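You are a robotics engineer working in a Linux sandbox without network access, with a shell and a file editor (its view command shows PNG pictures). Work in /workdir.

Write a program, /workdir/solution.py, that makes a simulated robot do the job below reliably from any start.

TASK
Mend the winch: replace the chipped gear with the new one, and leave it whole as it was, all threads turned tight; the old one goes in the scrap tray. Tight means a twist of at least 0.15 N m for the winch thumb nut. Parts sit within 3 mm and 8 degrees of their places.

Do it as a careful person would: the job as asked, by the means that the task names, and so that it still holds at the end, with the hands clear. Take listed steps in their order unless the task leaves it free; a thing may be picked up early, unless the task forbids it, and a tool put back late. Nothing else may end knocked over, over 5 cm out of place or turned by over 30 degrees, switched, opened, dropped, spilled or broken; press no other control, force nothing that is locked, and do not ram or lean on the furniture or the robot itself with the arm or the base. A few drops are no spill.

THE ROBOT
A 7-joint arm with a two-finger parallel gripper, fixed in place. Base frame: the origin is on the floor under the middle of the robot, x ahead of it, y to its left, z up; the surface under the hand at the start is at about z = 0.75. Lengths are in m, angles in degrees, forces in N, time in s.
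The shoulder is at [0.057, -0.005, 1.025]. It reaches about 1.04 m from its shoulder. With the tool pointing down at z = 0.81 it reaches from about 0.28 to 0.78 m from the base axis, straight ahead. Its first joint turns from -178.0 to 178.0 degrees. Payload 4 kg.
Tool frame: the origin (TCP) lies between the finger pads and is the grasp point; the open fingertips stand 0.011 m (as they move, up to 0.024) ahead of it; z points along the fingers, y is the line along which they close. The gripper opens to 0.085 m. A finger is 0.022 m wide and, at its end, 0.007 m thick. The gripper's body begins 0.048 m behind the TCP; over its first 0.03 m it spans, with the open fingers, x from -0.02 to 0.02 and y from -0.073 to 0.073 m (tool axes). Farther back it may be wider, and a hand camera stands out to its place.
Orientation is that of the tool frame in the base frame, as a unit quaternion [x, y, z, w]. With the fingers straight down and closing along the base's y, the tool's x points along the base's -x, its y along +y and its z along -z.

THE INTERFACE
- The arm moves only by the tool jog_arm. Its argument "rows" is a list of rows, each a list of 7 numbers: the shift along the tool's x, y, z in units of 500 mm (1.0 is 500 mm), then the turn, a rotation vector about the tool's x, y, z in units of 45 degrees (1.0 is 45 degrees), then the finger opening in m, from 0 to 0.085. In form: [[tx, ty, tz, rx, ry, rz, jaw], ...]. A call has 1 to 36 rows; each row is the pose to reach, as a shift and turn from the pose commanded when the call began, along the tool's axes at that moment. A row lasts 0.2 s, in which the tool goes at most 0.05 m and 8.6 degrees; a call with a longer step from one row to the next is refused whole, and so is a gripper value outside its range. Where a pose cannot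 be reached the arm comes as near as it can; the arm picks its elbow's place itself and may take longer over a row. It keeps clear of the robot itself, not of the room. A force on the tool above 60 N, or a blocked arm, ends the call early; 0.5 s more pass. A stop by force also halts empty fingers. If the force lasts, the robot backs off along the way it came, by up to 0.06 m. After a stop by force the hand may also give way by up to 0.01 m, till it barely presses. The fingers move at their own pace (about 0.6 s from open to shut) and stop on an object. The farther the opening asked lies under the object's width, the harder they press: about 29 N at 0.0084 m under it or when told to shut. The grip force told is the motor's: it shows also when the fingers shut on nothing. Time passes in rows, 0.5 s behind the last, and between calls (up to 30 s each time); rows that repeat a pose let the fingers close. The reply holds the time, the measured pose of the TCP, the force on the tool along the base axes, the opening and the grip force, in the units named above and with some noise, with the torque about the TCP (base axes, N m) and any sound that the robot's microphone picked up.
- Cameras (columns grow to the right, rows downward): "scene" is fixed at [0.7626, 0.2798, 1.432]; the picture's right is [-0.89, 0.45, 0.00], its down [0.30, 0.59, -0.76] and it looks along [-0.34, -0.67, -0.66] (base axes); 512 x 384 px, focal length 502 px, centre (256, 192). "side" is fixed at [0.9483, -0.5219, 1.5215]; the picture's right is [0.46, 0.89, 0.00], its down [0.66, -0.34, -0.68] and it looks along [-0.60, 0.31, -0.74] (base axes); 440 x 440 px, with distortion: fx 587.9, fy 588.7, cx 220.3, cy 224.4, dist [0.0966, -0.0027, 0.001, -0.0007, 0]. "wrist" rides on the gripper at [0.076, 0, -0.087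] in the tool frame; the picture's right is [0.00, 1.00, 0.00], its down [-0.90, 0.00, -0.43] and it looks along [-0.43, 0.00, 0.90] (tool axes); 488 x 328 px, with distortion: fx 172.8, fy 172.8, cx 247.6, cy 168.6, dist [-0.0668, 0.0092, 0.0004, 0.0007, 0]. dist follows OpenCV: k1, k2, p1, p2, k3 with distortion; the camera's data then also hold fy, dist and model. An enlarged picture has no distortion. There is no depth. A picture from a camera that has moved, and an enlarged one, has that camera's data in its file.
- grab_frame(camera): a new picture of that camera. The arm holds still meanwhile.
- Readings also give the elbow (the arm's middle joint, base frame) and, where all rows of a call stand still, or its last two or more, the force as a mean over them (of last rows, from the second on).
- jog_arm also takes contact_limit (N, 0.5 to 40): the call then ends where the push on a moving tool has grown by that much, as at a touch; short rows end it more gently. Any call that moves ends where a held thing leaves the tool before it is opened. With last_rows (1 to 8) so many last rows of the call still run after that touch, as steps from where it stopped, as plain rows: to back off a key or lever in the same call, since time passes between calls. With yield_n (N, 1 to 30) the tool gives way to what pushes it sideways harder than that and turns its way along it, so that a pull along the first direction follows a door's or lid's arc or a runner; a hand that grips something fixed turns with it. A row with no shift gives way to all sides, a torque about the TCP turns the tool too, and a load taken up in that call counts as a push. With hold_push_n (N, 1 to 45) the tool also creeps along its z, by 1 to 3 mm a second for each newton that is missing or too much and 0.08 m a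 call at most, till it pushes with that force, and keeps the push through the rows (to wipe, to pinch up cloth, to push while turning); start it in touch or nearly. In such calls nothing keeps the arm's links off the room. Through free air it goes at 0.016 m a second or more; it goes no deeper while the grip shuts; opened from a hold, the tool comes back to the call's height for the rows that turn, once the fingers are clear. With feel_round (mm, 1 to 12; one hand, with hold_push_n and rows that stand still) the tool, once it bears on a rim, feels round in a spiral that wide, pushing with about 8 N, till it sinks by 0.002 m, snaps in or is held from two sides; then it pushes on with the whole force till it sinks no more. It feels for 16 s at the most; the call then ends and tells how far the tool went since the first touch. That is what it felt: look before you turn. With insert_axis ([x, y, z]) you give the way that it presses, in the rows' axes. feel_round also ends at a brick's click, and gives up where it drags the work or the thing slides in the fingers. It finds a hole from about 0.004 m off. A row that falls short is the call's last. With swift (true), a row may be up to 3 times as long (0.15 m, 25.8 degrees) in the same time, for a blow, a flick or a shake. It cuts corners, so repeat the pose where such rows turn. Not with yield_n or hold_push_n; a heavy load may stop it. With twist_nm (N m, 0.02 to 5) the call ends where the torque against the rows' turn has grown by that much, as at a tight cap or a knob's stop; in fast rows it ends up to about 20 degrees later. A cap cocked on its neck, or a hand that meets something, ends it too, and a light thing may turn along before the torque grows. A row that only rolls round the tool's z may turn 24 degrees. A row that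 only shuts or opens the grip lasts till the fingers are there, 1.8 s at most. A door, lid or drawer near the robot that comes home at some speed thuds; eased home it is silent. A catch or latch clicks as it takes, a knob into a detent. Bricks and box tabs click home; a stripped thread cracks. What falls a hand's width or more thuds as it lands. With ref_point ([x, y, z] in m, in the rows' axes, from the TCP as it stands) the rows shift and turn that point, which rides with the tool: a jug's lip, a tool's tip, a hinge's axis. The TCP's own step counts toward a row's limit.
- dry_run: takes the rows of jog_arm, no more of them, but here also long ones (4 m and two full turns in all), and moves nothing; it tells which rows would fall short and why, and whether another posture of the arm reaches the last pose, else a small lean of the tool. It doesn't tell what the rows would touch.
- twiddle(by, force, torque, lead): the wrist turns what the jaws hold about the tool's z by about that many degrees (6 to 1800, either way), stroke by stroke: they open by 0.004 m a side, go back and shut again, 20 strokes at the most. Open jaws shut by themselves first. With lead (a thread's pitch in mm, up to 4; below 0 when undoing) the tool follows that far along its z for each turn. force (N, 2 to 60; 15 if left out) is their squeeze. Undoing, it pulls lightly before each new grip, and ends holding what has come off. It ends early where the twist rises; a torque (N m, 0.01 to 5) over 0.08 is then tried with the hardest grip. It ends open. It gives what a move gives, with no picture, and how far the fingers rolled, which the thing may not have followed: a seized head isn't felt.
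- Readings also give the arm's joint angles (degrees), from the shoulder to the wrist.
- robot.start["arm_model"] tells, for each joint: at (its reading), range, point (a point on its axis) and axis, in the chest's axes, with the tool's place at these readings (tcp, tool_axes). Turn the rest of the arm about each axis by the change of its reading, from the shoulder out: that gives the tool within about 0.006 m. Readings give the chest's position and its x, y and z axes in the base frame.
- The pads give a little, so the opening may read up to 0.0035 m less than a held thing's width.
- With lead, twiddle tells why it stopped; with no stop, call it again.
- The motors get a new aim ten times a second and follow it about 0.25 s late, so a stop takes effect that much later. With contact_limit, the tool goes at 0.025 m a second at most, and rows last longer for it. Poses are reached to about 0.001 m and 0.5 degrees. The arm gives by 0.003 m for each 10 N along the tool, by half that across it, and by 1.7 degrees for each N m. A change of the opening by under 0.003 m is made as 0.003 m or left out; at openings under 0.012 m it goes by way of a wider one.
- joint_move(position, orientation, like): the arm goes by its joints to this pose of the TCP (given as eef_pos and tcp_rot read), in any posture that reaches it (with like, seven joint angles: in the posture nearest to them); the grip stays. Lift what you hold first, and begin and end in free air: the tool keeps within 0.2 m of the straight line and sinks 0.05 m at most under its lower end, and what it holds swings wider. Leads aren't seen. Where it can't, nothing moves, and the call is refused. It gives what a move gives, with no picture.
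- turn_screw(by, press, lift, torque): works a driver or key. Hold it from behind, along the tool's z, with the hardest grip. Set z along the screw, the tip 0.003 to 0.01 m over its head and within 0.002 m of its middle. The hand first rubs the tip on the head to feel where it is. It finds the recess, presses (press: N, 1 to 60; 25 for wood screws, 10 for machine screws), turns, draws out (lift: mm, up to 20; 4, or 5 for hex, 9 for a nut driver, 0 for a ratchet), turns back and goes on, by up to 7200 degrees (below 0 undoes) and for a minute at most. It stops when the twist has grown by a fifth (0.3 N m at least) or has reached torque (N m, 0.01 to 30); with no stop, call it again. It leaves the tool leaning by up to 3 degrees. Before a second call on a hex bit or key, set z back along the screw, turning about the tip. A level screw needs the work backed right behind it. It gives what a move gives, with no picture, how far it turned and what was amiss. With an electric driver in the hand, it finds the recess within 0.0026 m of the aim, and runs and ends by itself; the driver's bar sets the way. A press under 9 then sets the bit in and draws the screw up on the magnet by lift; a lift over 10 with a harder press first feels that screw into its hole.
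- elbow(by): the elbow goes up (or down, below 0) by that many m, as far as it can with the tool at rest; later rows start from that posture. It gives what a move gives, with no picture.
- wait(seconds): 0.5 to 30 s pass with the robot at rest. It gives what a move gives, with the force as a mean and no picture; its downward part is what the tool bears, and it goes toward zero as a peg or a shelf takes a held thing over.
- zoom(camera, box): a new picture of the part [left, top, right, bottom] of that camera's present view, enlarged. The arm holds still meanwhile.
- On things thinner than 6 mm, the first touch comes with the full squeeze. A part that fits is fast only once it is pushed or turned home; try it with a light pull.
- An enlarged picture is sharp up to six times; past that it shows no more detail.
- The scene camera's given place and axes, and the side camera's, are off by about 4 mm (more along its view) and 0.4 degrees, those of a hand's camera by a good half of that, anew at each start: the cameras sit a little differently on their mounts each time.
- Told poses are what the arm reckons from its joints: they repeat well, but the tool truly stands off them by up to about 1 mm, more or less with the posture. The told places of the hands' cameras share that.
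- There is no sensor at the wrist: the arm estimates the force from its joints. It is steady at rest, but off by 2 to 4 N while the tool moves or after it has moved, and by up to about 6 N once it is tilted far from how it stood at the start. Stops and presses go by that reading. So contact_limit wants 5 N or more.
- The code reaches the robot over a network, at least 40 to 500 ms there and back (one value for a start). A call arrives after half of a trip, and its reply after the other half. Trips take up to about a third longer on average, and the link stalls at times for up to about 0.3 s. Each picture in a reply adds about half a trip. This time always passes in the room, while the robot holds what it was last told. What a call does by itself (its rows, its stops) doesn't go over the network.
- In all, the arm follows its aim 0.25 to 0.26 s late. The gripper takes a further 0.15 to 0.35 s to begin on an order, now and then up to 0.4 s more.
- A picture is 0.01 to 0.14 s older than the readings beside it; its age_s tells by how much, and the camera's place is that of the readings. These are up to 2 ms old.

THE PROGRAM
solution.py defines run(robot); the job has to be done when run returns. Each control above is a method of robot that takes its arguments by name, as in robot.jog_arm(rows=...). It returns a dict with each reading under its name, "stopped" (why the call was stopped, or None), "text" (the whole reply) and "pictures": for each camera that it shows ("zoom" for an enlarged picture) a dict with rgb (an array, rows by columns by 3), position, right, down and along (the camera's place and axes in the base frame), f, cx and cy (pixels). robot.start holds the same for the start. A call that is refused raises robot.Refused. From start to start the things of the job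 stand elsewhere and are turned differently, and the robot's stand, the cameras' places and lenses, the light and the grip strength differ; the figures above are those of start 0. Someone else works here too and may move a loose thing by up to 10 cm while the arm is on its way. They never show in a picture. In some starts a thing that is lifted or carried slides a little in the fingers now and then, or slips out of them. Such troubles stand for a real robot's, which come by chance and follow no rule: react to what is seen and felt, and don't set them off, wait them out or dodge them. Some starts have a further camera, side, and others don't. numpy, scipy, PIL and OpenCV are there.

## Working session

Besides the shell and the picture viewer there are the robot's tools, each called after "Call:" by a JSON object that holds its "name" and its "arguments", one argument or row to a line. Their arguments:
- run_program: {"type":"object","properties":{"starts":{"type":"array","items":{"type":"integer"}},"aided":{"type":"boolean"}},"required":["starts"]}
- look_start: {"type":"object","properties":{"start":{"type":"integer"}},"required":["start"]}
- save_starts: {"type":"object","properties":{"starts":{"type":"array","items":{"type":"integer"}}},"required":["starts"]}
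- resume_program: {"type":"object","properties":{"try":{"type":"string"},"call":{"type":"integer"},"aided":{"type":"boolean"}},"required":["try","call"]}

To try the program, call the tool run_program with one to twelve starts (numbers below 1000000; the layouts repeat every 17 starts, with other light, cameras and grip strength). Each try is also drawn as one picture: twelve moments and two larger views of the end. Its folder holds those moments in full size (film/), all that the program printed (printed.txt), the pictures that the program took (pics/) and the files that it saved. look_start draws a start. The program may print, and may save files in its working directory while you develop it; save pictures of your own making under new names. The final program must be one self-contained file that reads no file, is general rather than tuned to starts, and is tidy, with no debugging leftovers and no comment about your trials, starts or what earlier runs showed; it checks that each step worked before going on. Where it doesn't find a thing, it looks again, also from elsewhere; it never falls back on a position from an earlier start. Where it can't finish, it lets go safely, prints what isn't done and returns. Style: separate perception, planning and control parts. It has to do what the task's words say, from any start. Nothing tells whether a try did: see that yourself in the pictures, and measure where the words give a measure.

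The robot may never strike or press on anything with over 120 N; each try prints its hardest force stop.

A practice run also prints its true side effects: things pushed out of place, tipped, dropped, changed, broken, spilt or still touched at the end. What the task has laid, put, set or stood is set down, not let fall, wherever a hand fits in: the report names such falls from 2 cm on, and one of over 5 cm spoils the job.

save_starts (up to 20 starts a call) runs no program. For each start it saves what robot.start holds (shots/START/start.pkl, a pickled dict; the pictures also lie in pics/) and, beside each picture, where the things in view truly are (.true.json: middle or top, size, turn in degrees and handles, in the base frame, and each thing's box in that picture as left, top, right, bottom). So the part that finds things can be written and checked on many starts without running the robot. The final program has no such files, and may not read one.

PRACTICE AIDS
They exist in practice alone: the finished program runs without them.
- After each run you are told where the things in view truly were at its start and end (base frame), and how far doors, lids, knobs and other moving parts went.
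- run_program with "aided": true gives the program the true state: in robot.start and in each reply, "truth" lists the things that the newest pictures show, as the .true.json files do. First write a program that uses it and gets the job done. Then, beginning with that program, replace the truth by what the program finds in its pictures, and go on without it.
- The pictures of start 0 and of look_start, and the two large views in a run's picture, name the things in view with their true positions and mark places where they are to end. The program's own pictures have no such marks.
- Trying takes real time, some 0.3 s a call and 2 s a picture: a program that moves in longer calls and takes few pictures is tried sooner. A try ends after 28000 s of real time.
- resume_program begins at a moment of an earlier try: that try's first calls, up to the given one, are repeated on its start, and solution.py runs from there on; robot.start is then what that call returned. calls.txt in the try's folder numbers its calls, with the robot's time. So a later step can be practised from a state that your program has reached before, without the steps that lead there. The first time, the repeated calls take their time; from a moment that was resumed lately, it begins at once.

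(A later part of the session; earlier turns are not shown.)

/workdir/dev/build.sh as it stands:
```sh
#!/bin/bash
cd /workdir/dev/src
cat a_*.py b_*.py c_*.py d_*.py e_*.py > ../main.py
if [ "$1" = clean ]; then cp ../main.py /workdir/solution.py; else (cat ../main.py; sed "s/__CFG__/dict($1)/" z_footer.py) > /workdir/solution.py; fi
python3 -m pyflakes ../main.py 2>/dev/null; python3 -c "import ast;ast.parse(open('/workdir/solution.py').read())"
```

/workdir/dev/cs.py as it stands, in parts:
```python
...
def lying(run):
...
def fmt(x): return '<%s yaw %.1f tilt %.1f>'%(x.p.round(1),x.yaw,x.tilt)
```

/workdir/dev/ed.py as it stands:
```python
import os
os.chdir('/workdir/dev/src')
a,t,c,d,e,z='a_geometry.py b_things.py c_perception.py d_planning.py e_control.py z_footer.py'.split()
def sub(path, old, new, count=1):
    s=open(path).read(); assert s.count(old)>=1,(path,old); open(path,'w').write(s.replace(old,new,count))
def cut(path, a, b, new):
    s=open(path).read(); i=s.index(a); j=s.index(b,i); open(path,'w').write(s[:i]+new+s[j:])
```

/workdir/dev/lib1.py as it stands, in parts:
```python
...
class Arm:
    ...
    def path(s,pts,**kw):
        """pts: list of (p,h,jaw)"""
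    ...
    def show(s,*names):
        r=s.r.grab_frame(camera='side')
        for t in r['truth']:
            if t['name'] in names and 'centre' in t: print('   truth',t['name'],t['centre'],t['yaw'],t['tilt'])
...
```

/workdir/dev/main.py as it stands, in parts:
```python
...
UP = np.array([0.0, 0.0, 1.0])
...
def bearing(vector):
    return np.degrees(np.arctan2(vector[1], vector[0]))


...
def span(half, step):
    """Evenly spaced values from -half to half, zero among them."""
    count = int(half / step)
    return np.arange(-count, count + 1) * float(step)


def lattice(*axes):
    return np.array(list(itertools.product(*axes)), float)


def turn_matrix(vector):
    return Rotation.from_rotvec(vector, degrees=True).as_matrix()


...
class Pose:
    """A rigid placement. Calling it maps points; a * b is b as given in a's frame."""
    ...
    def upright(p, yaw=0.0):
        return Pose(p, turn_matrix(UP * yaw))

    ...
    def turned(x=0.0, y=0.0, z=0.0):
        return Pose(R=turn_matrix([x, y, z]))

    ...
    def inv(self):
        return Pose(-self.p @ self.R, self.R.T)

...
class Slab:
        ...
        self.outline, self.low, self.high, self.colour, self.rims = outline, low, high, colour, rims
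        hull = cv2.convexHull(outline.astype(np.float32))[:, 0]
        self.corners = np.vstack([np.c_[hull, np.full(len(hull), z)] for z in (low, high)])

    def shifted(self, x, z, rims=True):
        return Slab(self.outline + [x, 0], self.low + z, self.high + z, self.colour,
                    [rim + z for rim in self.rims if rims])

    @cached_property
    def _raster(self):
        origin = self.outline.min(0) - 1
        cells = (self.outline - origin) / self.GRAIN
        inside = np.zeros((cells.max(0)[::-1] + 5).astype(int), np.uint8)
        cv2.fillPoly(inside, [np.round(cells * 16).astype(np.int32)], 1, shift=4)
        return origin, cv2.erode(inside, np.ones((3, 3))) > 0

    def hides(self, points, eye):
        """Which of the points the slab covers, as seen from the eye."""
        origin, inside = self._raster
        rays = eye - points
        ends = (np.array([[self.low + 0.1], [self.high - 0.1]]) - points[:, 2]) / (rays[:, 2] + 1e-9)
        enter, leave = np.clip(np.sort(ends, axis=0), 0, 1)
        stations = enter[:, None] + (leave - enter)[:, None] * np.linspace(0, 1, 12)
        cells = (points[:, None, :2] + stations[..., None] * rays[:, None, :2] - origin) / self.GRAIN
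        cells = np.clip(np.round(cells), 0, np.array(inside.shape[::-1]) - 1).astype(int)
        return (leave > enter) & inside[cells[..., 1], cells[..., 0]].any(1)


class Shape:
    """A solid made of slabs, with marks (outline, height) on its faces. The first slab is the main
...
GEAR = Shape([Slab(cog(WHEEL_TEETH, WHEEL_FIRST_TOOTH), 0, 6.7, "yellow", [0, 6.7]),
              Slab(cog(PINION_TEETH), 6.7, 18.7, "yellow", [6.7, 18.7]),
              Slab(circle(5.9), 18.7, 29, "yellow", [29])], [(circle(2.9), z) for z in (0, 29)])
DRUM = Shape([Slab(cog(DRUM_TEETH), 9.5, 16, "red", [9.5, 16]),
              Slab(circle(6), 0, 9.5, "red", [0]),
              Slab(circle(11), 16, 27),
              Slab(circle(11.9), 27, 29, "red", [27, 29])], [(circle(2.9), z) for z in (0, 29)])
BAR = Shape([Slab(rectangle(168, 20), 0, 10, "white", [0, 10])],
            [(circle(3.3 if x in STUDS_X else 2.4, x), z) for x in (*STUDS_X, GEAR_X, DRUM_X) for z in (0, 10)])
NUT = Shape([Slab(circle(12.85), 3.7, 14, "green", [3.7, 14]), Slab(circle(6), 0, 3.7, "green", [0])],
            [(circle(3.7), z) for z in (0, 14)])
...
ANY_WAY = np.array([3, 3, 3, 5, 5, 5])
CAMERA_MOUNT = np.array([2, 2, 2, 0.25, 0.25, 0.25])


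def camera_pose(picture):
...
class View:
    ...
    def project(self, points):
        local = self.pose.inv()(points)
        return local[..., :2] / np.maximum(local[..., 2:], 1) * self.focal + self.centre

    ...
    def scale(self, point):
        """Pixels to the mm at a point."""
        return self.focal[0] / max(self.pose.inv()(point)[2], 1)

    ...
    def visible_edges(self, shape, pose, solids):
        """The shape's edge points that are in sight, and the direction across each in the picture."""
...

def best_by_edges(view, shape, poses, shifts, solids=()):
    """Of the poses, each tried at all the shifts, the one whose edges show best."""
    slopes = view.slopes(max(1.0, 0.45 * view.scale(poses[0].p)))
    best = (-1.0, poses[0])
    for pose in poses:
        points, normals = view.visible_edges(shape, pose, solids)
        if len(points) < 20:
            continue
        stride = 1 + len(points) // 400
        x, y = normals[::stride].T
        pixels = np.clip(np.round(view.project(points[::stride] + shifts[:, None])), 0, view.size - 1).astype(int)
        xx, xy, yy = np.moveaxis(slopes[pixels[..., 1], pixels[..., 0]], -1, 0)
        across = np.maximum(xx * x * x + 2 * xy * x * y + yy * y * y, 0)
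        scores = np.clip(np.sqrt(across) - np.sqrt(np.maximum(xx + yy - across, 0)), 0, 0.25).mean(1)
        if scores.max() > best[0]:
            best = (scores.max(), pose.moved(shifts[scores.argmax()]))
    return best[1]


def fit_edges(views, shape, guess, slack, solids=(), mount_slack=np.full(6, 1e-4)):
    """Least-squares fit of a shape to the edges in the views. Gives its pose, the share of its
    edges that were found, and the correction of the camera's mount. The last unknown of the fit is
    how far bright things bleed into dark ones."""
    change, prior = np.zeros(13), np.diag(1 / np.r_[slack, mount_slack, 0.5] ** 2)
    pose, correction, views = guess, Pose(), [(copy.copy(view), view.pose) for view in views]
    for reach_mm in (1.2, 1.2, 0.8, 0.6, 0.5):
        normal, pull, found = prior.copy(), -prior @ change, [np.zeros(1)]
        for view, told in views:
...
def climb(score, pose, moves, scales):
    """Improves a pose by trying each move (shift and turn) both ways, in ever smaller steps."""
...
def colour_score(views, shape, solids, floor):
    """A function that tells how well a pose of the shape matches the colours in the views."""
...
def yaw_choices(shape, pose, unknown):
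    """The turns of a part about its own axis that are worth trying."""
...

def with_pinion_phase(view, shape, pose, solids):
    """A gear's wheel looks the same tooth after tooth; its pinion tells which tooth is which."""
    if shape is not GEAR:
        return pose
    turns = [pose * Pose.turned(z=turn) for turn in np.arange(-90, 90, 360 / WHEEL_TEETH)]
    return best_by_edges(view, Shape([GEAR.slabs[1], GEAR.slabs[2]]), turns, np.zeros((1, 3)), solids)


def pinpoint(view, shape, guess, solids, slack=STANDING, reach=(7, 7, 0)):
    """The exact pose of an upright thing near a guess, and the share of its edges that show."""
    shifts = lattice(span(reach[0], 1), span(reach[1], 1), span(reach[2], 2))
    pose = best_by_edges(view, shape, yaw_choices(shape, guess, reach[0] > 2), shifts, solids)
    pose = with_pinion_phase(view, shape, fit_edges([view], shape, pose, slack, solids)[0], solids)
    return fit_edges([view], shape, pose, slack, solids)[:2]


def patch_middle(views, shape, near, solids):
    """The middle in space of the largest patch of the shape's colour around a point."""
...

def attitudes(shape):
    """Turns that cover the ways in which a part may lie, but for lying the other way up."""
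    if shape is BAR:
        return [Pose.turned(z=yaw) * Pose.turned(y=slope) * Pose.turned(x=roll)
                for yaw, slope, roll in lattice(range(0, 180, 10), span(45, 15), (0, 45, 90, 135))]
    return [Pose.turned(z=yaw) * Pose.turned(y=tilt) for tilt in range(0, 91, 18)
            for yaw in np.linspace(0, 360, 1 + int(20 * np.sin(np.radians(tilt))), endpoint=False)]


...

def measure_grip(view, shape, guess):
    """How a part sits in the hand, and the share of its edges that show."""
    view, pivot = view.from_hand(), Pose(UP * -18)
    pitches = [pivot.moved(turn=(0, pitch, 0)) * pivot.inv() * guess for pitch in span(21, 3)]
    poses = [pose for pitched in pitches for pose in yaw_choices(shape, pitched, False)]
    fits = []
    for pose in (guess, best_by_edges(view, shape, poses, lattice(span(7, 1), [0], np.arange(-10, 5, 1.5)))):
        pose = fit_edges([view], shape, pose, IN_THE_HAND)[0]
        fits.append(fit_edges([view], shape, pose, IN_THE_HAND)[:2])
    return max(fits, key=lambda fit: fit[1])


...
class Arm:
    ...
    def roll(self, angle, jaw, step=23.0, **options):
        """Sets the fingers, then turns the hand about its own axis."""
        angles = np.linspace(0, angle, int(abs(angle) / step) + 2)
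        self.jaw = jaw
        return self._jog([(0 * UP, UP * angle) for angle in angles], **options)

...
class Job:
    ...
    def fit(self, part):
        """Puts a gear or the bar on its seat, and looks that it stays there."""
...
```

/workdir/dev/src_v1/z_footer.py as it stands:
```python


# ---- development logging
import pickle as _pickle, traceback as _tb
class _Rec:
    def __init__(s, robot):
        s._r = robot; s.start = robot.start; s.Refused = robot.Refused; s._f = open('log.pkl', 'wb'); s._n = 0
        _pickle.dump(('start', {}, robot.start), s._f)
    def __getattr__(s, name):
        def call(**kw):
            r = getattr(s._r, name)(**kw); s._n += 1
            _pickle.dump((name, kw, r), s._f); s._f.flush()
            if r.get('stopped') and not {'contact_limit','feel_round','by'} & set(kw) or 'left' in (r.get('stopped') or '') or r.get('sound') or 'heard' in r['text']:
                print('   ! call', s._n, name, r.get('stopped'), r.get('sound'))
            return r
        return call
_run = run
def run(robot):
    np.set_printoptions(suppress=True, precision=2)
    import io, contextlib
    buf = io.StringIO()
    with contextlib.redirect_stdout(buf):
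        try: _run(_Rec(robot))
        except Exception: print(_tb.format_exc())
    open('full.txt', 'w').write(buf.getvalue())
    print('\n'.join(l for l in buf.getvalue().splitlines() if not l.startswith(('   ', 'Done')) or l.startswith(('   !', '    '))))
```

View /workdir/v/m.png

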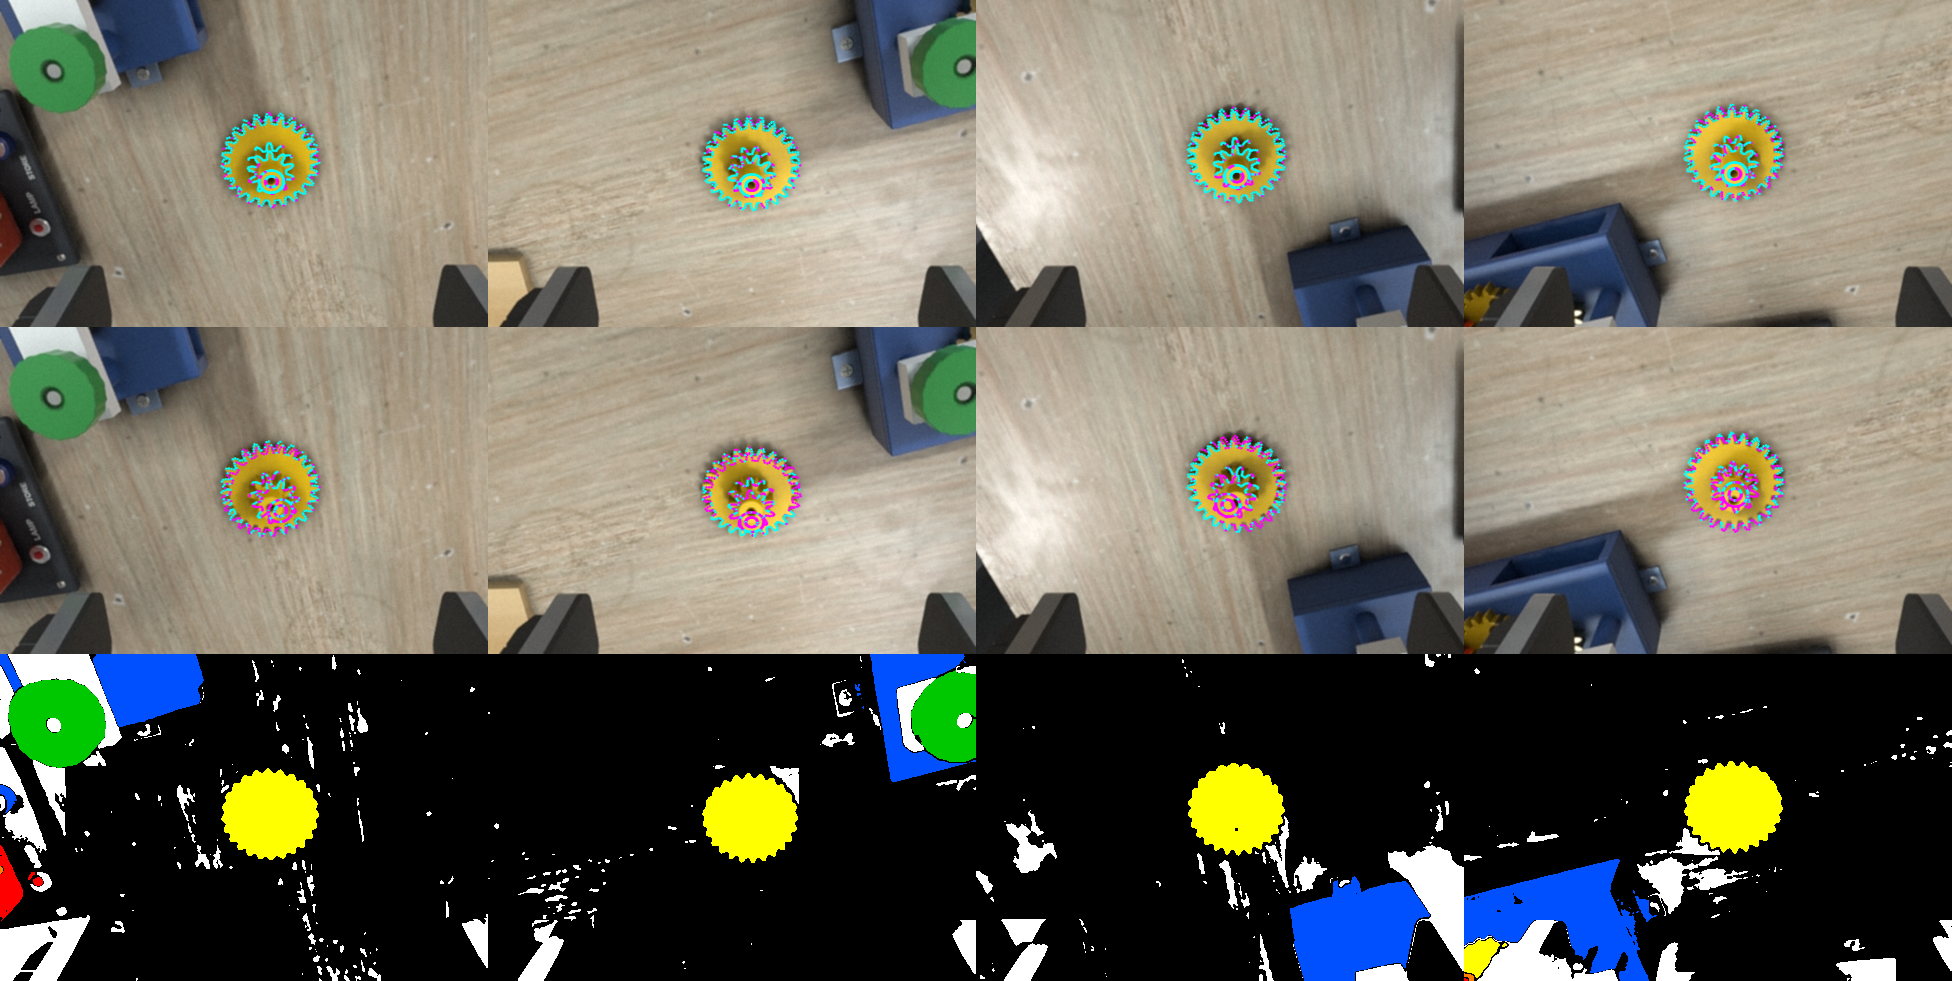

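```bash
cd /workdir && cp -r dev/src dev/src_v2 && python3 - <<'E'
exec(open('/workdir/dev/ed.py').read())
sub(a,'''    def hides(self, points, eye):
        return np.any(''','''    @cached_property
    def resting_tilts(self):
        """The tilts at which the solid can lie on a flat bench, rolled about its x."""
        hull = cv2.convexHull(self.corners[:, 1:].astype(np.float32))[:, 0]
        sides = np.roll(hull, -1, axis=0) - hull
        return np.unique(np.round(np.abs(bearing(sides[np.linalg.norm(sides, axis=1) > 5].T))))

    def hides(self, points, eye):
        return np.any(''')
cut(c,'def best_by_edges(','def fit_edges(','''def best_by_edges(views, shape, poses, solids=(), shifts=STILL, turns=STILL):
    """Of the poses, each tried at all the shifts and turns about the shape's middle, the one whose
    edges show best."""
    slopes = [view.slopes(max(1.0, 0.45 * view.scale(poses[0].p))) for view in views]
    spins, best = turn_matrix(turns), (-1.0, poses[0])
    for pose in poses:
        pivot, scores = pose(shape.middle), np.zeros((len(shifts), len(turns)))
        for view, slope in zip(views, slopes):
            points, normals = view.visible_edges(shape, pose, solids)
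            if len(points) < 20:
                continue
            stride = 1 + len(points) // 400
            x, y = normals[::stride].T
            points = (points[::stride] - pivot) @ spins.transpose(0, 2, 1) + pivot + shifts[:, None, None]
            pixels = np.clip(np.round(view.project(points)), 0, view.size - 1).astype(int)
            xx, xy, yy = np.moveaxis(slope[pixels[..., 1], pixels[..., 0]], -1, 0)
            across = np.maximum(xx * x * x + 2 * xy * x * y + yy * y * y, 0)
            scores += np.clip(np.sqrt(across) - np.sqrt(np.maximum(xx + yy - across, 0)), 0, 0.25).mean(-1)
        if scores.max() > max(best[0], 0):
            shift, turn = np.unravel_index(scores.argmax(), scores.shape)
            best = (scores.max(), Pose(pivot + shifts[shift], spins[turn] @ pose.R) * Pose(-shape.middle))
    return best[1]


''')
sub(c,'CAMERA_MOUNT = np.array([2, 2, 2, 0.25, 0.25, 0.25])\n','CAMERA_MOUNT = np.array([2, 2, 2, 0.25, 0.25, 0.25])\nSTILL = np.zeros((1, 3))\n')
sub(c,'def with_pinion_phase(view, ','def with_pinion_phase(views, ')
sub(c,'best_by_edges(view, Shape([GEAR.slabs[1], GEAR.slabs[2]]), turns, np.zeros((1, 3)), solids)','best_by_edges(views, Shape(GEAR.slabs[1:]), turns, solids)')
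sub(c,'''    pose = best_by_edges(view, shape, yaw_choices(shape, guess, reach[0] > 2), shifts, solids)
    pose = with_pinion_phase(view, shape,''','''    pose = best_by_edges([view], shape, yaw_choices(shape, guess, reach[0] > 2), solids, shifts)
    pose = with_pinion_phase([view], shape,''')
sub(c,'best_by_edges(view, shape, poses, lattice(span(7, 1), [0], np.arange(-10, 5, 1.5)))','best_by_edges([view], shape, poses, (), lattice(span(7, 1), [0], np.arange(-10, 5, 1.5)))')
cut(c,'def attitudes(','def measure_grip(','''def guesses_by_colour(score, shape, middle):
    """Likely poses of a shape's middle, as (pose, whether its tilt is in doubt): the best ways of
    resting on something flat, and the best of those once they may tilt as they like."""
    def swings(axes, levers):
        return [np.r_[0, 0, 0, np.degrees(axis / lever)] for axis, lever in zip(axes, levers)]

    def ranked(climbs):
        return [pose for match, pose in sorted(climbs, key=lambda item: -item[0])]

    shifts, levers = list(np.eye(6)[:3]), [8 if shape is BAR else shape.radius, shape.radius, shape.radius]
    rests = [max((Pose.upright(middle, yaw) * Pose.turned(x=tilt) for yaw in range(0, 360, 10)), key=score)
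             for tilt in shape.resting_tilts if shape is not BAR or tilt < 180]
    rests = ranked(climb(score, rest, shifts + swings([UP], levers[2:]), (4, 2, 1, 0.5)) for rest in rests)
    tilted = ranked(climb(score, rest, shifts + swings(rest.R.T, levers), (4, 2, 1, 0.5)) for rest in rests)
    return [(pose, False) for pose in rests[:3]] + [(pose, True) for pose in tilted[:2]]


def find_lying(views, shape, near, solids, bench_z):
    """A part near a point, however it lies: its pose, how well its colours match and the share of
    its edges that show."""
    middle, to_foot = patch_middle(views, shape, near, solids), Pose(-shape.middle)
    middle[2] = np.clip(middle[2], bench_z + 3, bench_z + 100)
    colours, fits = colour_score(views, shape, solids, middle[2]), []

    def score(centred):
        pose = centred * to_foot
        return colours(pose) - 0.03 * max(bench_z - 1 - pose(shape.corners)[:, 2].min(), 0)

    for centred, doubtful in guesses_by_colour(score, shape, middle):
        pose = centred * to_foot
        if doubtful and shape is not BAR:
            turns = lattice(span(12, 2), span(12, 2), [0]) @ pose.R.T
            pose = best_by_edges(views, shape, yaw_choices(shape, pose, False), solids, span(2, 2)[:, None] * UP, turns)
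        shifts = lattice(span(2, 1), span(2, 1), span(4, 2))
        pose = best_by_edges(views, shape, yaw_choices(shape, pose, False), solids, shifts)
        pose = with_pinion_phase(views, shape, fit_edges(views, shape, pose, ANY_WAY, solids)[0], solids)
        pose, share, _ = fit_edges(views, shape, pose, ANY_WAY, solids)
        fits.append((pose, score(pose * to_foot.inv()), share))
    pose, match, share = max(fits, key=lambda fit: fit[1] + fit[2])
    if shape is BAR and pose.tilt > 90:
        pose = pose * to_foot.inv() * Pose.turned(x=180) * to_foot
    return pose, match, share


''')
E
dev/build.sh; cat > dev/t11.py <<'E'
import sys,time; sys.path.insert(0,'/workdir/dev')
from cs import *
verbose='-v' in sys.argv
if verbose:
    fe=main.fit_edges; k=[0]
    def spy(*a,**kw):
        r=fe(*a,**kw); k[0]+=1
        if k[0]%2==0: print('       ',fmt(r[0]),'%.2f'%r[1],'%.2f'%colour_score(a[0],a[1],a[4],r[0].p[2])(r[0]))
        return r
    main.fit_edges=spy
for arg in sys.argv[1:]:
    if arg=='-v': continue
    run,_,idx=arg.partition(':')
    C=lying(run)
    for i in (eval('['+idx+']') if idx else range(len(C))):
        c=C[i]; t=time.time(); p,m,s=main.find_lying(c['V'],c['S'],c['near'],c['solids'],c['z'])
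        T=c['T']
        print(run,i,c['n'],c['shape'],fmt(p),'%.2f %.2f'%(m,s),'was %.2f %.2f'%c['res'][1:],'TRUE',T and (np.array(T['centre'])*1000,T['tilt']),'%.1fs'%(time.time()-t))
E
python3 -c "
import sys; sys.path.insert(0,'dev')
from main import *
for s in (GEAR,DRUM,NUT,BAR): print(s.resting_tilts)"
python3 dev/t11.py -v 021_start13:0,1,2 021_start12:0,1,6,7
```

```text
[  0.  90. 131. 180.]
[  0.  24.  90. 140. 180.]
[  0.  28.  90. 180.]
[  0.  90. 180.]
        <[ 345.1 -595.9  750. ] yaw 24.5 tilt 0.3> 0.73 0.88
        <[ 337.3 -594.8  773.7] yaw 132.6 tilt 130.7> 0.31 0.63
        <[ 344.9 -595.7  778.2] yaw 132.1 tilt 179.1> 0.24 0.62
        <[ 345.1 -595.9  750. ] yaw 24.5 tilt 0.3> 0.73 0.88
        <[ 339.8 -597.1  770.3] yaw 87.1 tilt 139.0> 0.31 0.71
021_start13 0 40 GEAR <[ 345.1 -595.9  750. ] yaw 24.5 tilt 0.3> 0.88 0.73 was 0.87 0.42 TRUE (array([ 344., -597.,  764.]), 0) 8.7s
        <[-147.2 -887.8  751.6] yaw -25.6 tilt 0.3> 0.31 0.28
        <[-138.2 -879.2  775.7] yaw -136.0 tilt 131.0> 0.25 0.25
        <[-132.3 -861.3  777.3] yaw -57.7 tilt 90.8> 0.35 0.25
        <[-147.3 -885.   753.4] yaw -118.9 tilt 27.4> 0.37 0.33
        <[-137.1 -878.7  771.8] yaw 175.4 tilt 141.4> 0.37 0.28
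021_start13 1 48 GEAR <[-132.3 -861.3  777.3] yaw -57.7 tilt 90.8> 0.25 0.35 was 0.29 0.35 TRUE (array([ 204., -645.,  800.]), 0) 7.0s
        <[-136.5 -882.7  775.5] yaw 108.4 tilt 129.9> 0.34 0.31
        <[-149.6 -890.   769.3] yaw -81.5 tilt 90.9> 0.42 0.25
        <[-152.  -892.4  750.1] yaw 62.9 tilt 1.4> 0.27 0.23
        <[-134.2 -882.5  775.8] yaw -143.1 tilt 129.6> 0.35 0.30
        <[-140.7 -885.7  772.1] yaw 146.9 tilt 129.8> 0.31 0.30
021_start13 2 72 GEAR <[-134.2 -882.5  775.8] yaw -143.1 tilt 129.6> 0.30 0.35 was 0.27 0.34 TRUE (array([ 204., -645.,  800.]), 0) 6.4s
        <[ 301.7 -388.6  751.1] yaw 61.5 tilt 0.3> 0.86 0.86
        <[ 296.8 -393.1  773.3] yaw 73.6 tilt 132.6> 0.33 0.68
        <[ 301.4 -388.6  779.8] yaw 66.2 tilt 179.8> 0.28 0.62
        <[ 301.6 -388.6  751.1] yaw 61.5 tilt 0.3> 0.86 0.86
        <[ 299.4 -384.8  771.2] yaw -39.3 tilt 142.4> 0.37 0.72
021_start12 0 39 GEAR <[ 301.6 -388.6  751.1] yaw 61.5 tilt 0.3> 0.86 0.86 was 0.85 0.50 TRUE (array([ 301., -389.,  764.]), 0) 8.4s
        <[ -17.9 -732.3  774.7] yaw 55.2 tilt 130.7> 0.33 0.28
        <[ -17.2 -723.5  778.8] yaw 24.2 tilt 90.5> 0.30 0.25
        <[  -9.5 -729.9  746.9] yaw -94.3 tilt 2.3> 0.33 0.24
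        <[ -17.5 -733.8  772.3] yaw 110.3 tilt 119.9> 0.35 0.28
        <[ -18.5 -725.   776.3] yaw -24.1 tilt 98.1> 0.29 0.25
021_start12 1 47 GEAR <[ -17.9 -732.3  774.7] yaw 55.2 tilt 130.7> 0.28 0.33 was 0.30 0.35 TRUE (array([ 304., -495.,  800.]), 0) 8.5s
        <[ 301.4 -388.7  751.3] yaw 61.5 tilt 0.2> 0.87 0.86
        <[ 297.1 -383.7  773.3] yaw -21.7 tilt 132.3> 0.36 0.68
        <[ 301.2 -388.6  780.1] yaw -94.5 tilt 179.5> 0.30 0.61
        <[ 301.4 -388.7  751.3] yaw 61.5 tilt 0.2> 0.87 0.86
        <[ 306.7 -386.   772.7] yaw -82.6 tilt 135.9> 0.37 0.69
021_start12 6 127 GEAR <[ 301.4 -388.7  751.3] yaw 61.5 tilt 0.2> 0.86 0.87 was 0.85 0.50 TRUE (array([ 301., -389.,  764.]), 0) 8.7s
        <[ 209.2 -573.8  750.7] yaw 117.9 tilt 0.3> 0.86 0.86
        <[ 209.1 -573.9  776.3] yaw -116.8 tilt 179.8> 0.68 0.87
        <[ 215.2 -575.   748.4] yaw -102.6 tilt 23.1> 0.31 0.82
        <[ 209.2 -573.8  750.7] yaw 117.9 tilt 0.3> 0.86 0.86
        <[ 209.2 -573.9  750.7] yaw -89.8 tilt 0.3> 0.86 0.86
021_start12 7 318 DRUM <[ 209.2 -573.8  750.7] yaw 117.9 tilt 0.3> 0.86 0.86 was 0.86 0.85 TRUE (array([ 209., -574.,  764.]), 0) 7.8s
```

```bash
cd /workdir && dev/build.sh "topple=[1,2],finish=0"
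```

```text
(no output)
```

Call:
{"name": "run_program", "arguments": {
  "starts": [13,15],
  "aided": true
}}

```text
start 13: the program ran to its end; ended at 1323 s after 563 calls; force stops 0; side effects: none; picture: runs/022_start13/film.png
truly, at the start (base frame, m): new gear middle [0.344, -0.597, 0.764], turned -155.0 degrees; drum gear middle [0.168, -0.645, 0.8], turned -180.0 degrees; bridge bar middle [0.192, -0.645, 0.821], turned -180.0 degrees; winch thumb nut middle [0.264, -0.645, 0.833], turned -180.0 degrees; winch thumb nut middle [0.12, -0.645, 0.833], turned -180.0 degrees; chipped gear middle [0.204, -0.645, 0.8], turned -180.0 degrees; scrap tray top [0.132, -0.531, 0.754], turned -97.0 degrees; scrap tray middle [0.132, -0.531, 0.762], turned -97.0 degrees
truly, at the end (base frame, m): new gear middle [0.414, -0.598, 0.764], turned -84.0 degrees; drum gear middle [0.033, -0.574, 0.764], turned -100.0 degrees; bridge bar middle [-0.155, -0.646, 0.755], turned -133.0 degrees; winch thumb nut middle [0.313, -0.575, 0.757], turned -105.0 degrees; winch thumb nut middle [0.061, -0.625, 0.757], turned -4.0 degrees; chipped gear middle [0.134, -0.53, 0.768], turned 177.0 degrees; scrap tray top [0.132, -0.531, 0.754], turned -97.0 degrees; dynamo crank middle [0.287, -0.757, 0.818], turned to 0.0 degrees (shut 0.0, open 360.0); hand dynamo middle [0.32, -0.76, 0.773], turned 175.0 degrees; scrap tray middle [0.132, -0.531, 0.762], turned -97.0 degrees; plywood board middle [0.57, -0.55, 0.754], turned 166.0 degrees; propeller middle [0.171, -0.889, 0.81], turned -172.0 degrees; propeller middle [0.291, -0.958, 0.812], turned 138.0 degrees; battery fan model middle [0.135, -0.935, 0.786], turned -172.0 degrees; double-a battery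 middle [0.13, -0.948, 0.768], turned -82.0 degrees; double-a battery middle [0.116, -0.954, 0.768], turned 98.0 degrees
truly, parts that move: dynamo crank turns from 0 (shut) to 360 (open) degrees: 0 at the start, 0 to 0 on the way, 0 at the end; fan switch turns from -14 (shut) to 14 (open) degrees: -14 at the start, -14 to -14 on the way, -14 at the end; lamp head turns from 0 (shut) to 60 (open) degrees: -0 at the start, -0 to -0 on the way, -0 at the end; fan second spring slides from 0 (shut) to 9 (open) mm: 8.4 at the start, 8.4 to 8.4 on the way, 8.4 at the end; round motor shaft turns from 0 (shut) to 360 (open) degrees: -0 at the start, -0 to -0 on the way, -0 at the end; tilting solar panel turns from 0 (shut) to 80 (open) degrees: -0 at the start, -0 to -0 on the way, -0 at the end; flat-sided motor shaft turns from 0 (shut) to 360 (open) degrees: -0 at the start, -0 to -0 on the way, -0 at the end
   ! call 129 jog_arm stopped in row 8: the held thing left the tool; the commanded pose is now the measured one None
Trouble while trying to take off the bridge bar: the part has slipped out of the fingers
Trouble while trying to right new gear: the fingers did not close on the new gear
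Trouble while trying to right bridge bar: the fingers cannot get at the bridge bar
The winch is mended.

start 15: the program ran to its end; ended at 1826 s after 831 calls; force stops 0; side effects: none; picture: runs/022_start15/film.png
truly, at the start (base frame, m): new gear middle [0.281, -0.51, 0.764], turned -109.0 degrees; drum gear middle [0.218, -0.645, 0.8], turned 180.0 degrees; bridge bar middle [0.242, -0.645, 0.821], turned 180.0 degrees; winch thumb nut middle [0.314, -0.645, 0.833], turned 180.0 degrees; winch thumb nut middle [0.17, -0.645, 0.833], turned 180.0 degrees; chipped gear middle [0.254, -0.645, 0.8], turned 180.0 degrees; scrap tray top [0.032, -0.658, 0.754], turned -155.0 degrees; scrap tray middle [0.032, -0.658, 0.762], turned -155.0 degrees; dynamo crank middle [0.336, -0.757, 0.818], turned to 0.0 degrees (shut 0.0, open 360.0)
truly, at the end (base frame, m): new gear middle [-0.018, -0.563, 0.764], turned -128.0 degrees; drum gear middle [0.252, -0.546, 0.764], turned 168.0 degrees; bridge bar middle [0.188, -0.807, 0.834], turned 48.0 degrees; winch thumb nut middle [0.351, -0.579, 0.757], turned 67.0 degrees; winch thumb nut middle [0.181, -0.565, 0.757], turned 61.0 degrees; chipped gear middle [0.032, -0.659, 0.768], turned 161.0 degrees; scrap tray top [0.032, -0.658, 0.754], turned -155.0 degrees; dynamo crank middle [0.336, -0.757, 0.818], turned to 0.0 degrees (shut 0.0, open 360.0); hand dynamo middle [0.37, -0.76, 0.773], turned 175.0 degrees; propeller middle [0.221, -0.889, 0.81], turned 8.0 degrees; scrap tray middle [0.032, -0.658, 0.762], turned -155.0 degrees; fan switch middle [0.127, -0.913, 0.776], turned to -14.0 degrees (shut -14.0, open 14.0); battery fan model middle [0.185, -0.935, 0.786], turned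 -172.0 degrees; propeller middle [0.34, -0.958, 0.812], turned 138.0 degrees; double-a battery middle [0.165, -0.954, 0.768], turned 98.0 degrees; plywood board middle [0.62, -0.55, 0.754], turned 166.0 degrees
truly, parts that move: dynamo crank turns from 0 (shut) to 360 (open) degrees: 0 at the start, 0 to 0 on the way, 0 at the end; fan switch turns from -14 (shut) to 14 (open) degrees: -14 at the start, -14 to -14 on the way, -14 at the end; lamp head turns from 0 (shut) to 60 (open) degrees: -0 at the start, -0 to -0 on the way, -0 at the end; fan second spring slides from 0 (shut) to 9 (open) mm: 8.4 at the start, 8.4 to 8.4 on the way, 8.4 at the end; charger front contact slides from 0 (shut) to 3 (open) mm: -0 at the start, -0 to -0 on the way, -0 at the end; round motor shaft turns from 0 (shut) to 360 (open) degrees: -0 at the start, -0 to -0 on the way, -0 at the end
Trouble while trying to topple bridge bar: the bridge bar is not where it was
Trouble while trying to topple bridge bar: the bridge bar is not where it was
Trouble while trying to topple bridge bar: the bridge bar is nowhere to be seen
Trouble while trying to topple bridge bar: the bridge bar is nowhere to be seen
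Trouble while trying to topple bridge bar: the bridge bar is nowhere to be seen
Trouble while trying to topple bridge bar: the bridge bar is nowhere to be seen
Not done: topple bridge bar; right bridge bar; topple first thumb nut; right first thumb nut
```

```bash
cd /workdir && grep -v "pinpoint\|press" runs/022_start13/full.txt | sed 's/  */ /g' | cut -c1-220
```

```text
 18/28s calibrate -> <[ 192.9 -644.2 753.8] yaw -0.4 lean [ 0. -0.]> 0.88 (8.5s)
Done: find the winch
 32/63s find_tray -> 0.96 <[ 135.1 -529.1 749.1] yaw 83.0 lean [0. 0.]> (0.1s)
 40/76s find_lying GEAR near [ 342. -598. 761.] TRUE [ 344. -597. 764.] t0 y-155.0 [ 204. -645. 800.] t0 y-180.0 -> <[ 345.1 -595.9 749.9] yaw 24.6 lean [-0.1 -0.3]> 0.88 0.77 (8.5s)
Done: look over the bench
 40/76s plan_grasp first thumb nut -> Grasp(<[ 264.8 -644.8 852. ] yaw -0.4 lean [0. 0.]> 26 True) (0.0s)
 42/88s plan_grasp first thumb nut -> Grasp(<[ 264.6 -643.8 852. ] yaw -0.4 lean [0. 0.]> 26 True) (0.0s)
 71/199s nudge -> 5.10 (0.0s)
 71/199s plan_parking -> <[ 243.5 -564.6 776. ] yaw 82.9 lean [0. 0.]> (0.3s)
Done: take off the first thumb nut
 77/210s plan_grasp second thumb nut -> Grasp(<[ 120.8 -643.8 851.9] yaw -0.4 lean [0. 0.]> 26 True) (0.0s)
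 79/214s plan_grasp second thumb nut -> Grasp(<[ 120.6 -644.1 851.9] yaw -0.4 lean [0. 0.]> 26 True) (0.0s)
 110/324s nudge -> 4.40 (0.0s)
 110/324s plan_parking -> <[ 63. -623.3 775.8] yaw 10.8 lean [0. 0.]> (0.3s)
Done: take off the second thumb nut
 116/336s plan_grasp bridge bar -> Grasp(<[ 192.8 -644.3 840.8] yaw -0.4 lean [0. 0.]> 20 True) (0.0s)
 118/338s plan_grasp bridge bar -> Grasp(<[ 192.8 -644.1 840.8] yaw -0.4 lean [0. 0.]> 20 True) (0.0s)
 128/351s plan_parking -> <[ 3.3 -592.8 775. ] yaw -90.6 lean [0. 0.]> (0.3s)
 ! call 129 jog_arm stopped in row 8: the held thing left the tool; the commanded pose is now the measured one None
Trouble while trying to take off the bridge bar: the part has slipped out of the fingers
 147/384s find_lying BAR near [ 50. -572. 761.] TRUE [ 46. -568. 760.] t90 y131.0 -> <[ 56.1 -570.4 759.3] yaw -49.0 lean [89.8 -0.3]> 0.67 0.79 (4.1s)
 147/384s plan_grasp bridge bar -> Grasp(<[ 44.5 -564.5 776.3] yaw 130.8 lean [ 0.2 -9.8]> 10 False) (0.3s)
 156/410s plan_parking -> <[ -86.7 -592.2 779.9] yaw -168.7 lean [46. 0.]> (0.2s)
 170/440s find_lying BAR near [ -71. -599. 768.] TRUE [ -80. -593. 755.] t0 y-162.0 -> <[ -78.7 -593. 748.7] yaw 17.6 lean [-1.6 -0.2]> 0.89 0.89 (4.4s)
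 170/440s plan_grasp bridge bar -> Grasp(<[ -78.7 -593. 774.8] yaw 17.6 lean [0. 0.]> 20 True) (0.1s)
 172/447s plan_grasp bridge bar -> Grasp(<[ -79. -592.9 774.8] yaw 17.6 lean [0. 0.]> 20 True) (0.1s)
 179/459s plan_parking -> <[ -86.7 -592.2 775. ] yaw 17.5 lean [0. 0.]> (0.3s)
Done: take off the bridge bar
 185/469s plan_grasp drum gear -> Grasp(<[ 168.8 -644.1 827. ] yaw -0.4 lean [0. 0.]> 24 True) (0.0s)
 187/473s plan_grasp drum gear -> Grasp(<[ 169.1 -644.1 827. ] yaw -0.4 lean [0. 0.]> 24 True) (0.0s)
 198/488s plan_parking -> <[ 32.6 -683. 791.5] yaw -30.5 lean [0. 0.]> (0.3s)
Done: take off the drum gear
 204/499s plan_grasp chipped gear -> Grasp(<[ 204.8 -644.4 829.4] yaw -0.4 lean [0. 0.]> 12 True) (0.0s)
 206/502s plan_grasp chipped gear -> Grasp(<[ 204.5 -643.9 829.4] yaw -0.4 lean [0. 0.]> 12 True) (0.0s)
 216/516s find_tray -> 0.97 <[ 132.9 -528.9 749.1] yaw 82.0 lean [0. 0.]> (0.0s)
Done: put the chipped gear in the scrap tray
 221/524s plan_grasp new gear -> Grasp(<[ 332.6 -587. 791. ] yaw -35.4 lean [ -0. -60.]> 12 False) (0.6s)
 230/543s plan_parking -> <[ 323.6 -555.2 781.9] yaw 174.9 lean [ 0. 42.]> (0.2s)
 244/574s find_lying GEAR near [ 364. -559. 775.] TRUE [ 344. -560. 764.] t132 y107.0 [ 134. -530. 768.] t0 y177.0 -> <[ 355.3 -559.5 773. ] yaw 161.5 lean [-32.9 127.8]> 0.90 0.66 (10.2s)
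Done: topple new gear
 244/574s plan_grasp new gear -> Grasp(<[ 343.8 -558.7 780.9] yaw 176.0 lean [-0. 42.]> 51 False) (0.7s)
 254/609s plan_parking -> <[ 472.6 -686.3 771.8] yaw -33.9 lean [ 0. -60.]> (0.3s)
 269/647s find_lying GEAR near [ 481. -694. 763.] TRUE [ 485. -695. 764.] t0 y-157.0 [ 134. -530. 768.] t0 y177.0 -> <[ 485.1 -694. 749.8] yaw -156.7 lean [0. 0.1]> 0.90 0.72 (10.0s)
 269/647s plan_grasp new gear -> Grasp(<[ 484.3 -692.1 796. ] yaw -66.7 lean [ 0. -20.]> 12 False) (0.5s)
 271/662s plan_grasp new gear -> Grasp(<[ 484.5 -692.1 796. ] yaw -66.9 lean [ 0. -20.]> 12 False) (0.5s)
 278/675s plan_parking -> <[ 472.7 -676.3 797.1] yaw -66.9 lean [ 0. -18.]> (0.2s)
 284/690s plan_grasp new gear -> Grasp(<[ 472.7 -675.1 796. ] yaw -82.1 lean [ 0. -20.]> 12 False) (0.4s)
 286/692s plan_grasp new gear -> Grasp(<[ 472.9 -675.1 796. ] yaw -82.1 lean [ 0. -20.]> 12 False) (0.4s)
 292/705s plan_parking -> <[ 472.6 -686.3 797. ] yaw -52.4 lean [ 0. -18.]> (0.3s)
 299/721s plan_grasp new gear -> Grasp(<[ 472.7 -684.9 796. ] yaw -80.4 lean [ 0. -20.]> 12 False) (0.5s)
 301/724s plan_grasp new gear -> Grasp(<[ 472.8 -685.2 796. ] yaw -80.4 lean [ 0. -20.]> 12 False) (0.4s)
 309/738s plan_parking -> <[ 472.7 -676.3 797.1] yaw -50.1 lean [ -0. -18.]> (0.2s)
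 316/754s plan_grasp new gear -> Grasp(<[ 472.8 -675.2 796. ] yaw -50.7 lean [ -0. -20.]> 12 False) (0.5s)
 318/756s plan_grasp new gear -> Grasp(<[ 472.8 -675.4 796. ] yaw -50.7 lean [ 0. -20.]> 12 False) (0.4s)
 327/772s plan_parking -> <[ 472.7 -676.3 797.1] yaw -51.0 lean [ -0. -18.]> (0.3s)
 333/786s plan_grasp new gear -> Grasp(<[ 470.3 -675.9 796.3] yaw -20.5 lean [ 0. -30.]> 12 False) (0.5s)
 335/788s plan_grasp new gear -> Grasp(<[ 470. -676. 796.3] yaw -20.6 lean [ 0. -30.]> 12 False) (0.4s)
Trouble while trying to right new gear: the fingers did not close on the new gear
 360/833s find_lying GEAR near [ 406. -602. 761.] TRUE [ 414. -598. 764.] t0 y-84.0 [ 134. -530. 768.] t0 y177.0 -> <[ 414.3 -597. 749.7] yaw 95.5 lean [-0.5 0.1]> 0.88 0.63 (10.7s)
Done: right new gear
 360/833s plan_grasp drum gear -> Grasp(<[ 28.6 -673.9 771.7] yaw -66.5 lean [ -0. -60.]> 55 False) (1.4s)
 371/871s plan_parking -> <[ -86.2 -522.2 783.6] yaw -36.5 lean [-0. 42.]> (0.2s)
 386/903s find_lying DRUM near [ -95. -516. 778.] TRUE [ -77. -535. 764.] t180 y-93.0 -> <[ -76.3 -534.7 778.8] yaw 132.0 lean [ 122.5 -131.5]> 0.88 0.80 (9.0s)
 386/903s plan_grasp drum gear -> Grasp(<[ -76.3 -534.7 778.9] yaw 145.0 lean [-0.1 0.2]> 55 False) (1.6s)
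 393/926s plan_parking -> <[ -86.2 -522.2 778.1] yaw 145.3 lean [0. 0.]> (0.3s)
 406/949s find_lying DRUM near [ -87. -522. 766.] TRUE [ -87. -522. 764.] t180 y-93.0 -> <[ -86. -521.2 778.5] yaw 75.0 lean [143.9 107.7]> 0.88 0.82 (8.5s)
Done: topple drum gear
 406/949s plan_grasp drum gear -> Grasp(<[ -77.8 -522.4 775.6] yaw -8.1 lean [ 0.1 39.8]> 55 False) (1.6s)
 414/976s plan_parking -> <[ 23.5 -563. 783.2] yaw -7.9 lean [ -0. -60.]> (0.3s)
 428/1007s find_lying DRUM near [ 35. -564. 776.] TRUE [ -2. -562. 765.] t4 y-100.0 -> <[ -2.3 -561.3 750. ] yaw 128.0 lean [ 3.3 -1.2]> 0.86 0.74 (9.4s)
 428/1007s plan_grasp drum gear -> Grasp(<[ -2.3 -561.3 791. ] yaw -15.4 lean [0. 0.]> 24 True) (0.1s)
 439/1038s find_lying DRUM near [ -2. -561. 762.] TRUE [ -2. -562. 765.] t4 y-100.0 -> <[ -2.5 -561.6 750. ] yaw 114.1 lean [ 3.9 -0.6]> 0.86 0.78 (8.9s)
 439/1038s plan_grasp drum gear -> Grasp(<[ -2.5 -561.6 791. ] yaw -15.4 lean [0. 0.]> 24 True) (0.1s)
 445/1062s plan_parking -> <[ 33.4 -573.1 790.9] yaw -15.5 lean [0. 0.]> (0.2s)
Done: right drum gear
 451/1072s plan_grasp bridge bar -> Grasp(<[ -65.5 -585.6 776.1] yaw 17.3 lean [-0. 40.]> 20 False) (0.2s)
 458/1088s plan_parking -> <[ -76.7 -582.2 851.4] yaw -72.9 lean [ -0. -60.]> (0.2s)
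 473/1123s find_lying BAR near [ -69. -606. 834.] TRUE [ -85. -560. 755.] t180 y-72.0 -> <[ -83.8 -559.3 749.1] yaw -72.8 lean [0.5 0.1]> 0.86 0.72 (4.0s)
 473/1123s plan_grasp bridge bar -> Grasp(<[ -83.2 -561.2 776.9] yaw -72.8 lean [-0. 20.]> 20 False) (0.2s)
 481/1146s plan_parking -> <[ -86.6 -572.2 838.4] yaw -133.0 lean [ -0. -60.]> (0.2s)
 495/1176s find_lying BAR near [-102. -589. 833.] TRUE [-155. -646. 755.] t180 y-133.0 -> <[-152.4 -646. 752.6] yaw 47.0 lean [-17.2 0. ]> 0.84 0.65 (4.1s)
Done: topple bridge bar
 495/1176s plan_grasp bridge bar -> None (0.1s)
Trouble while trying to right bridge bar: the fingers cannot get at the bridge bar
 511/1208s find_lying BAR near [-134. -624. 761.] TRUE [-155. -646. 755.] t180 y-133.0 -> <[-154.1 -645.1 749.2] yaw -133.0 lean [-2.5 0. ]> 0.86 0.70 (4.0s)
Done: right bridge bar
 511/1208s plan_grasp first thumb nut -> Grasp(<[ 250.2 -562. 776.2] yaw 29.0 lean [ 0. 40.]> 26 False) (0.7s)
 521/1231s plan_parking -> <[ 313.8 -525.1 771.1] yaw -1.2 lean [ 0. -60.]> (0.3s)
 535/1262s find_lying NUT near [ 333. -525. 767.] TRUE [ 336. -519. 763.] t90 y89.0 [ 61. -625. 757.] t0 y-4.0 -> <[ 344. -517.8 762.6] yaw -88.2 lean [89.2 -3.2]> 0.81 0.53 (3.3s)
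Done: topple first thumb nut
 535/1262s plan_grasp first thumb nut -> Grasp(<[ 326.9 -517.7 777.4] yaw 179.8 lean [ 0. 29.2]> 26 False) (0.3s)
 542/1279s plan_parking -> <[ 353.7 -535.4 771.1] yaw -0.1 lean [ 0. -60.]> (0.3s)
 549/1299s plan_grasp first thumb nut -> Grasp(<[ 367.6 -535.2 775.9] yaw 29.6 lean [0. 0.]> 26 True) (0.0s)
 551/1301s plan_grasp first thumb nut -> Grasp(<[ 367.3 -534.9 775.9] yaw 29.6 lean [0. 0.]> 26 True) (0.1s)
 557/1312s plan_parking -> <[ 313.4 -575.1 776.6] yaw 29.8 lean [0. 0.]> (0.3s)
Done: right first thumb nut
The winch is mended.
```

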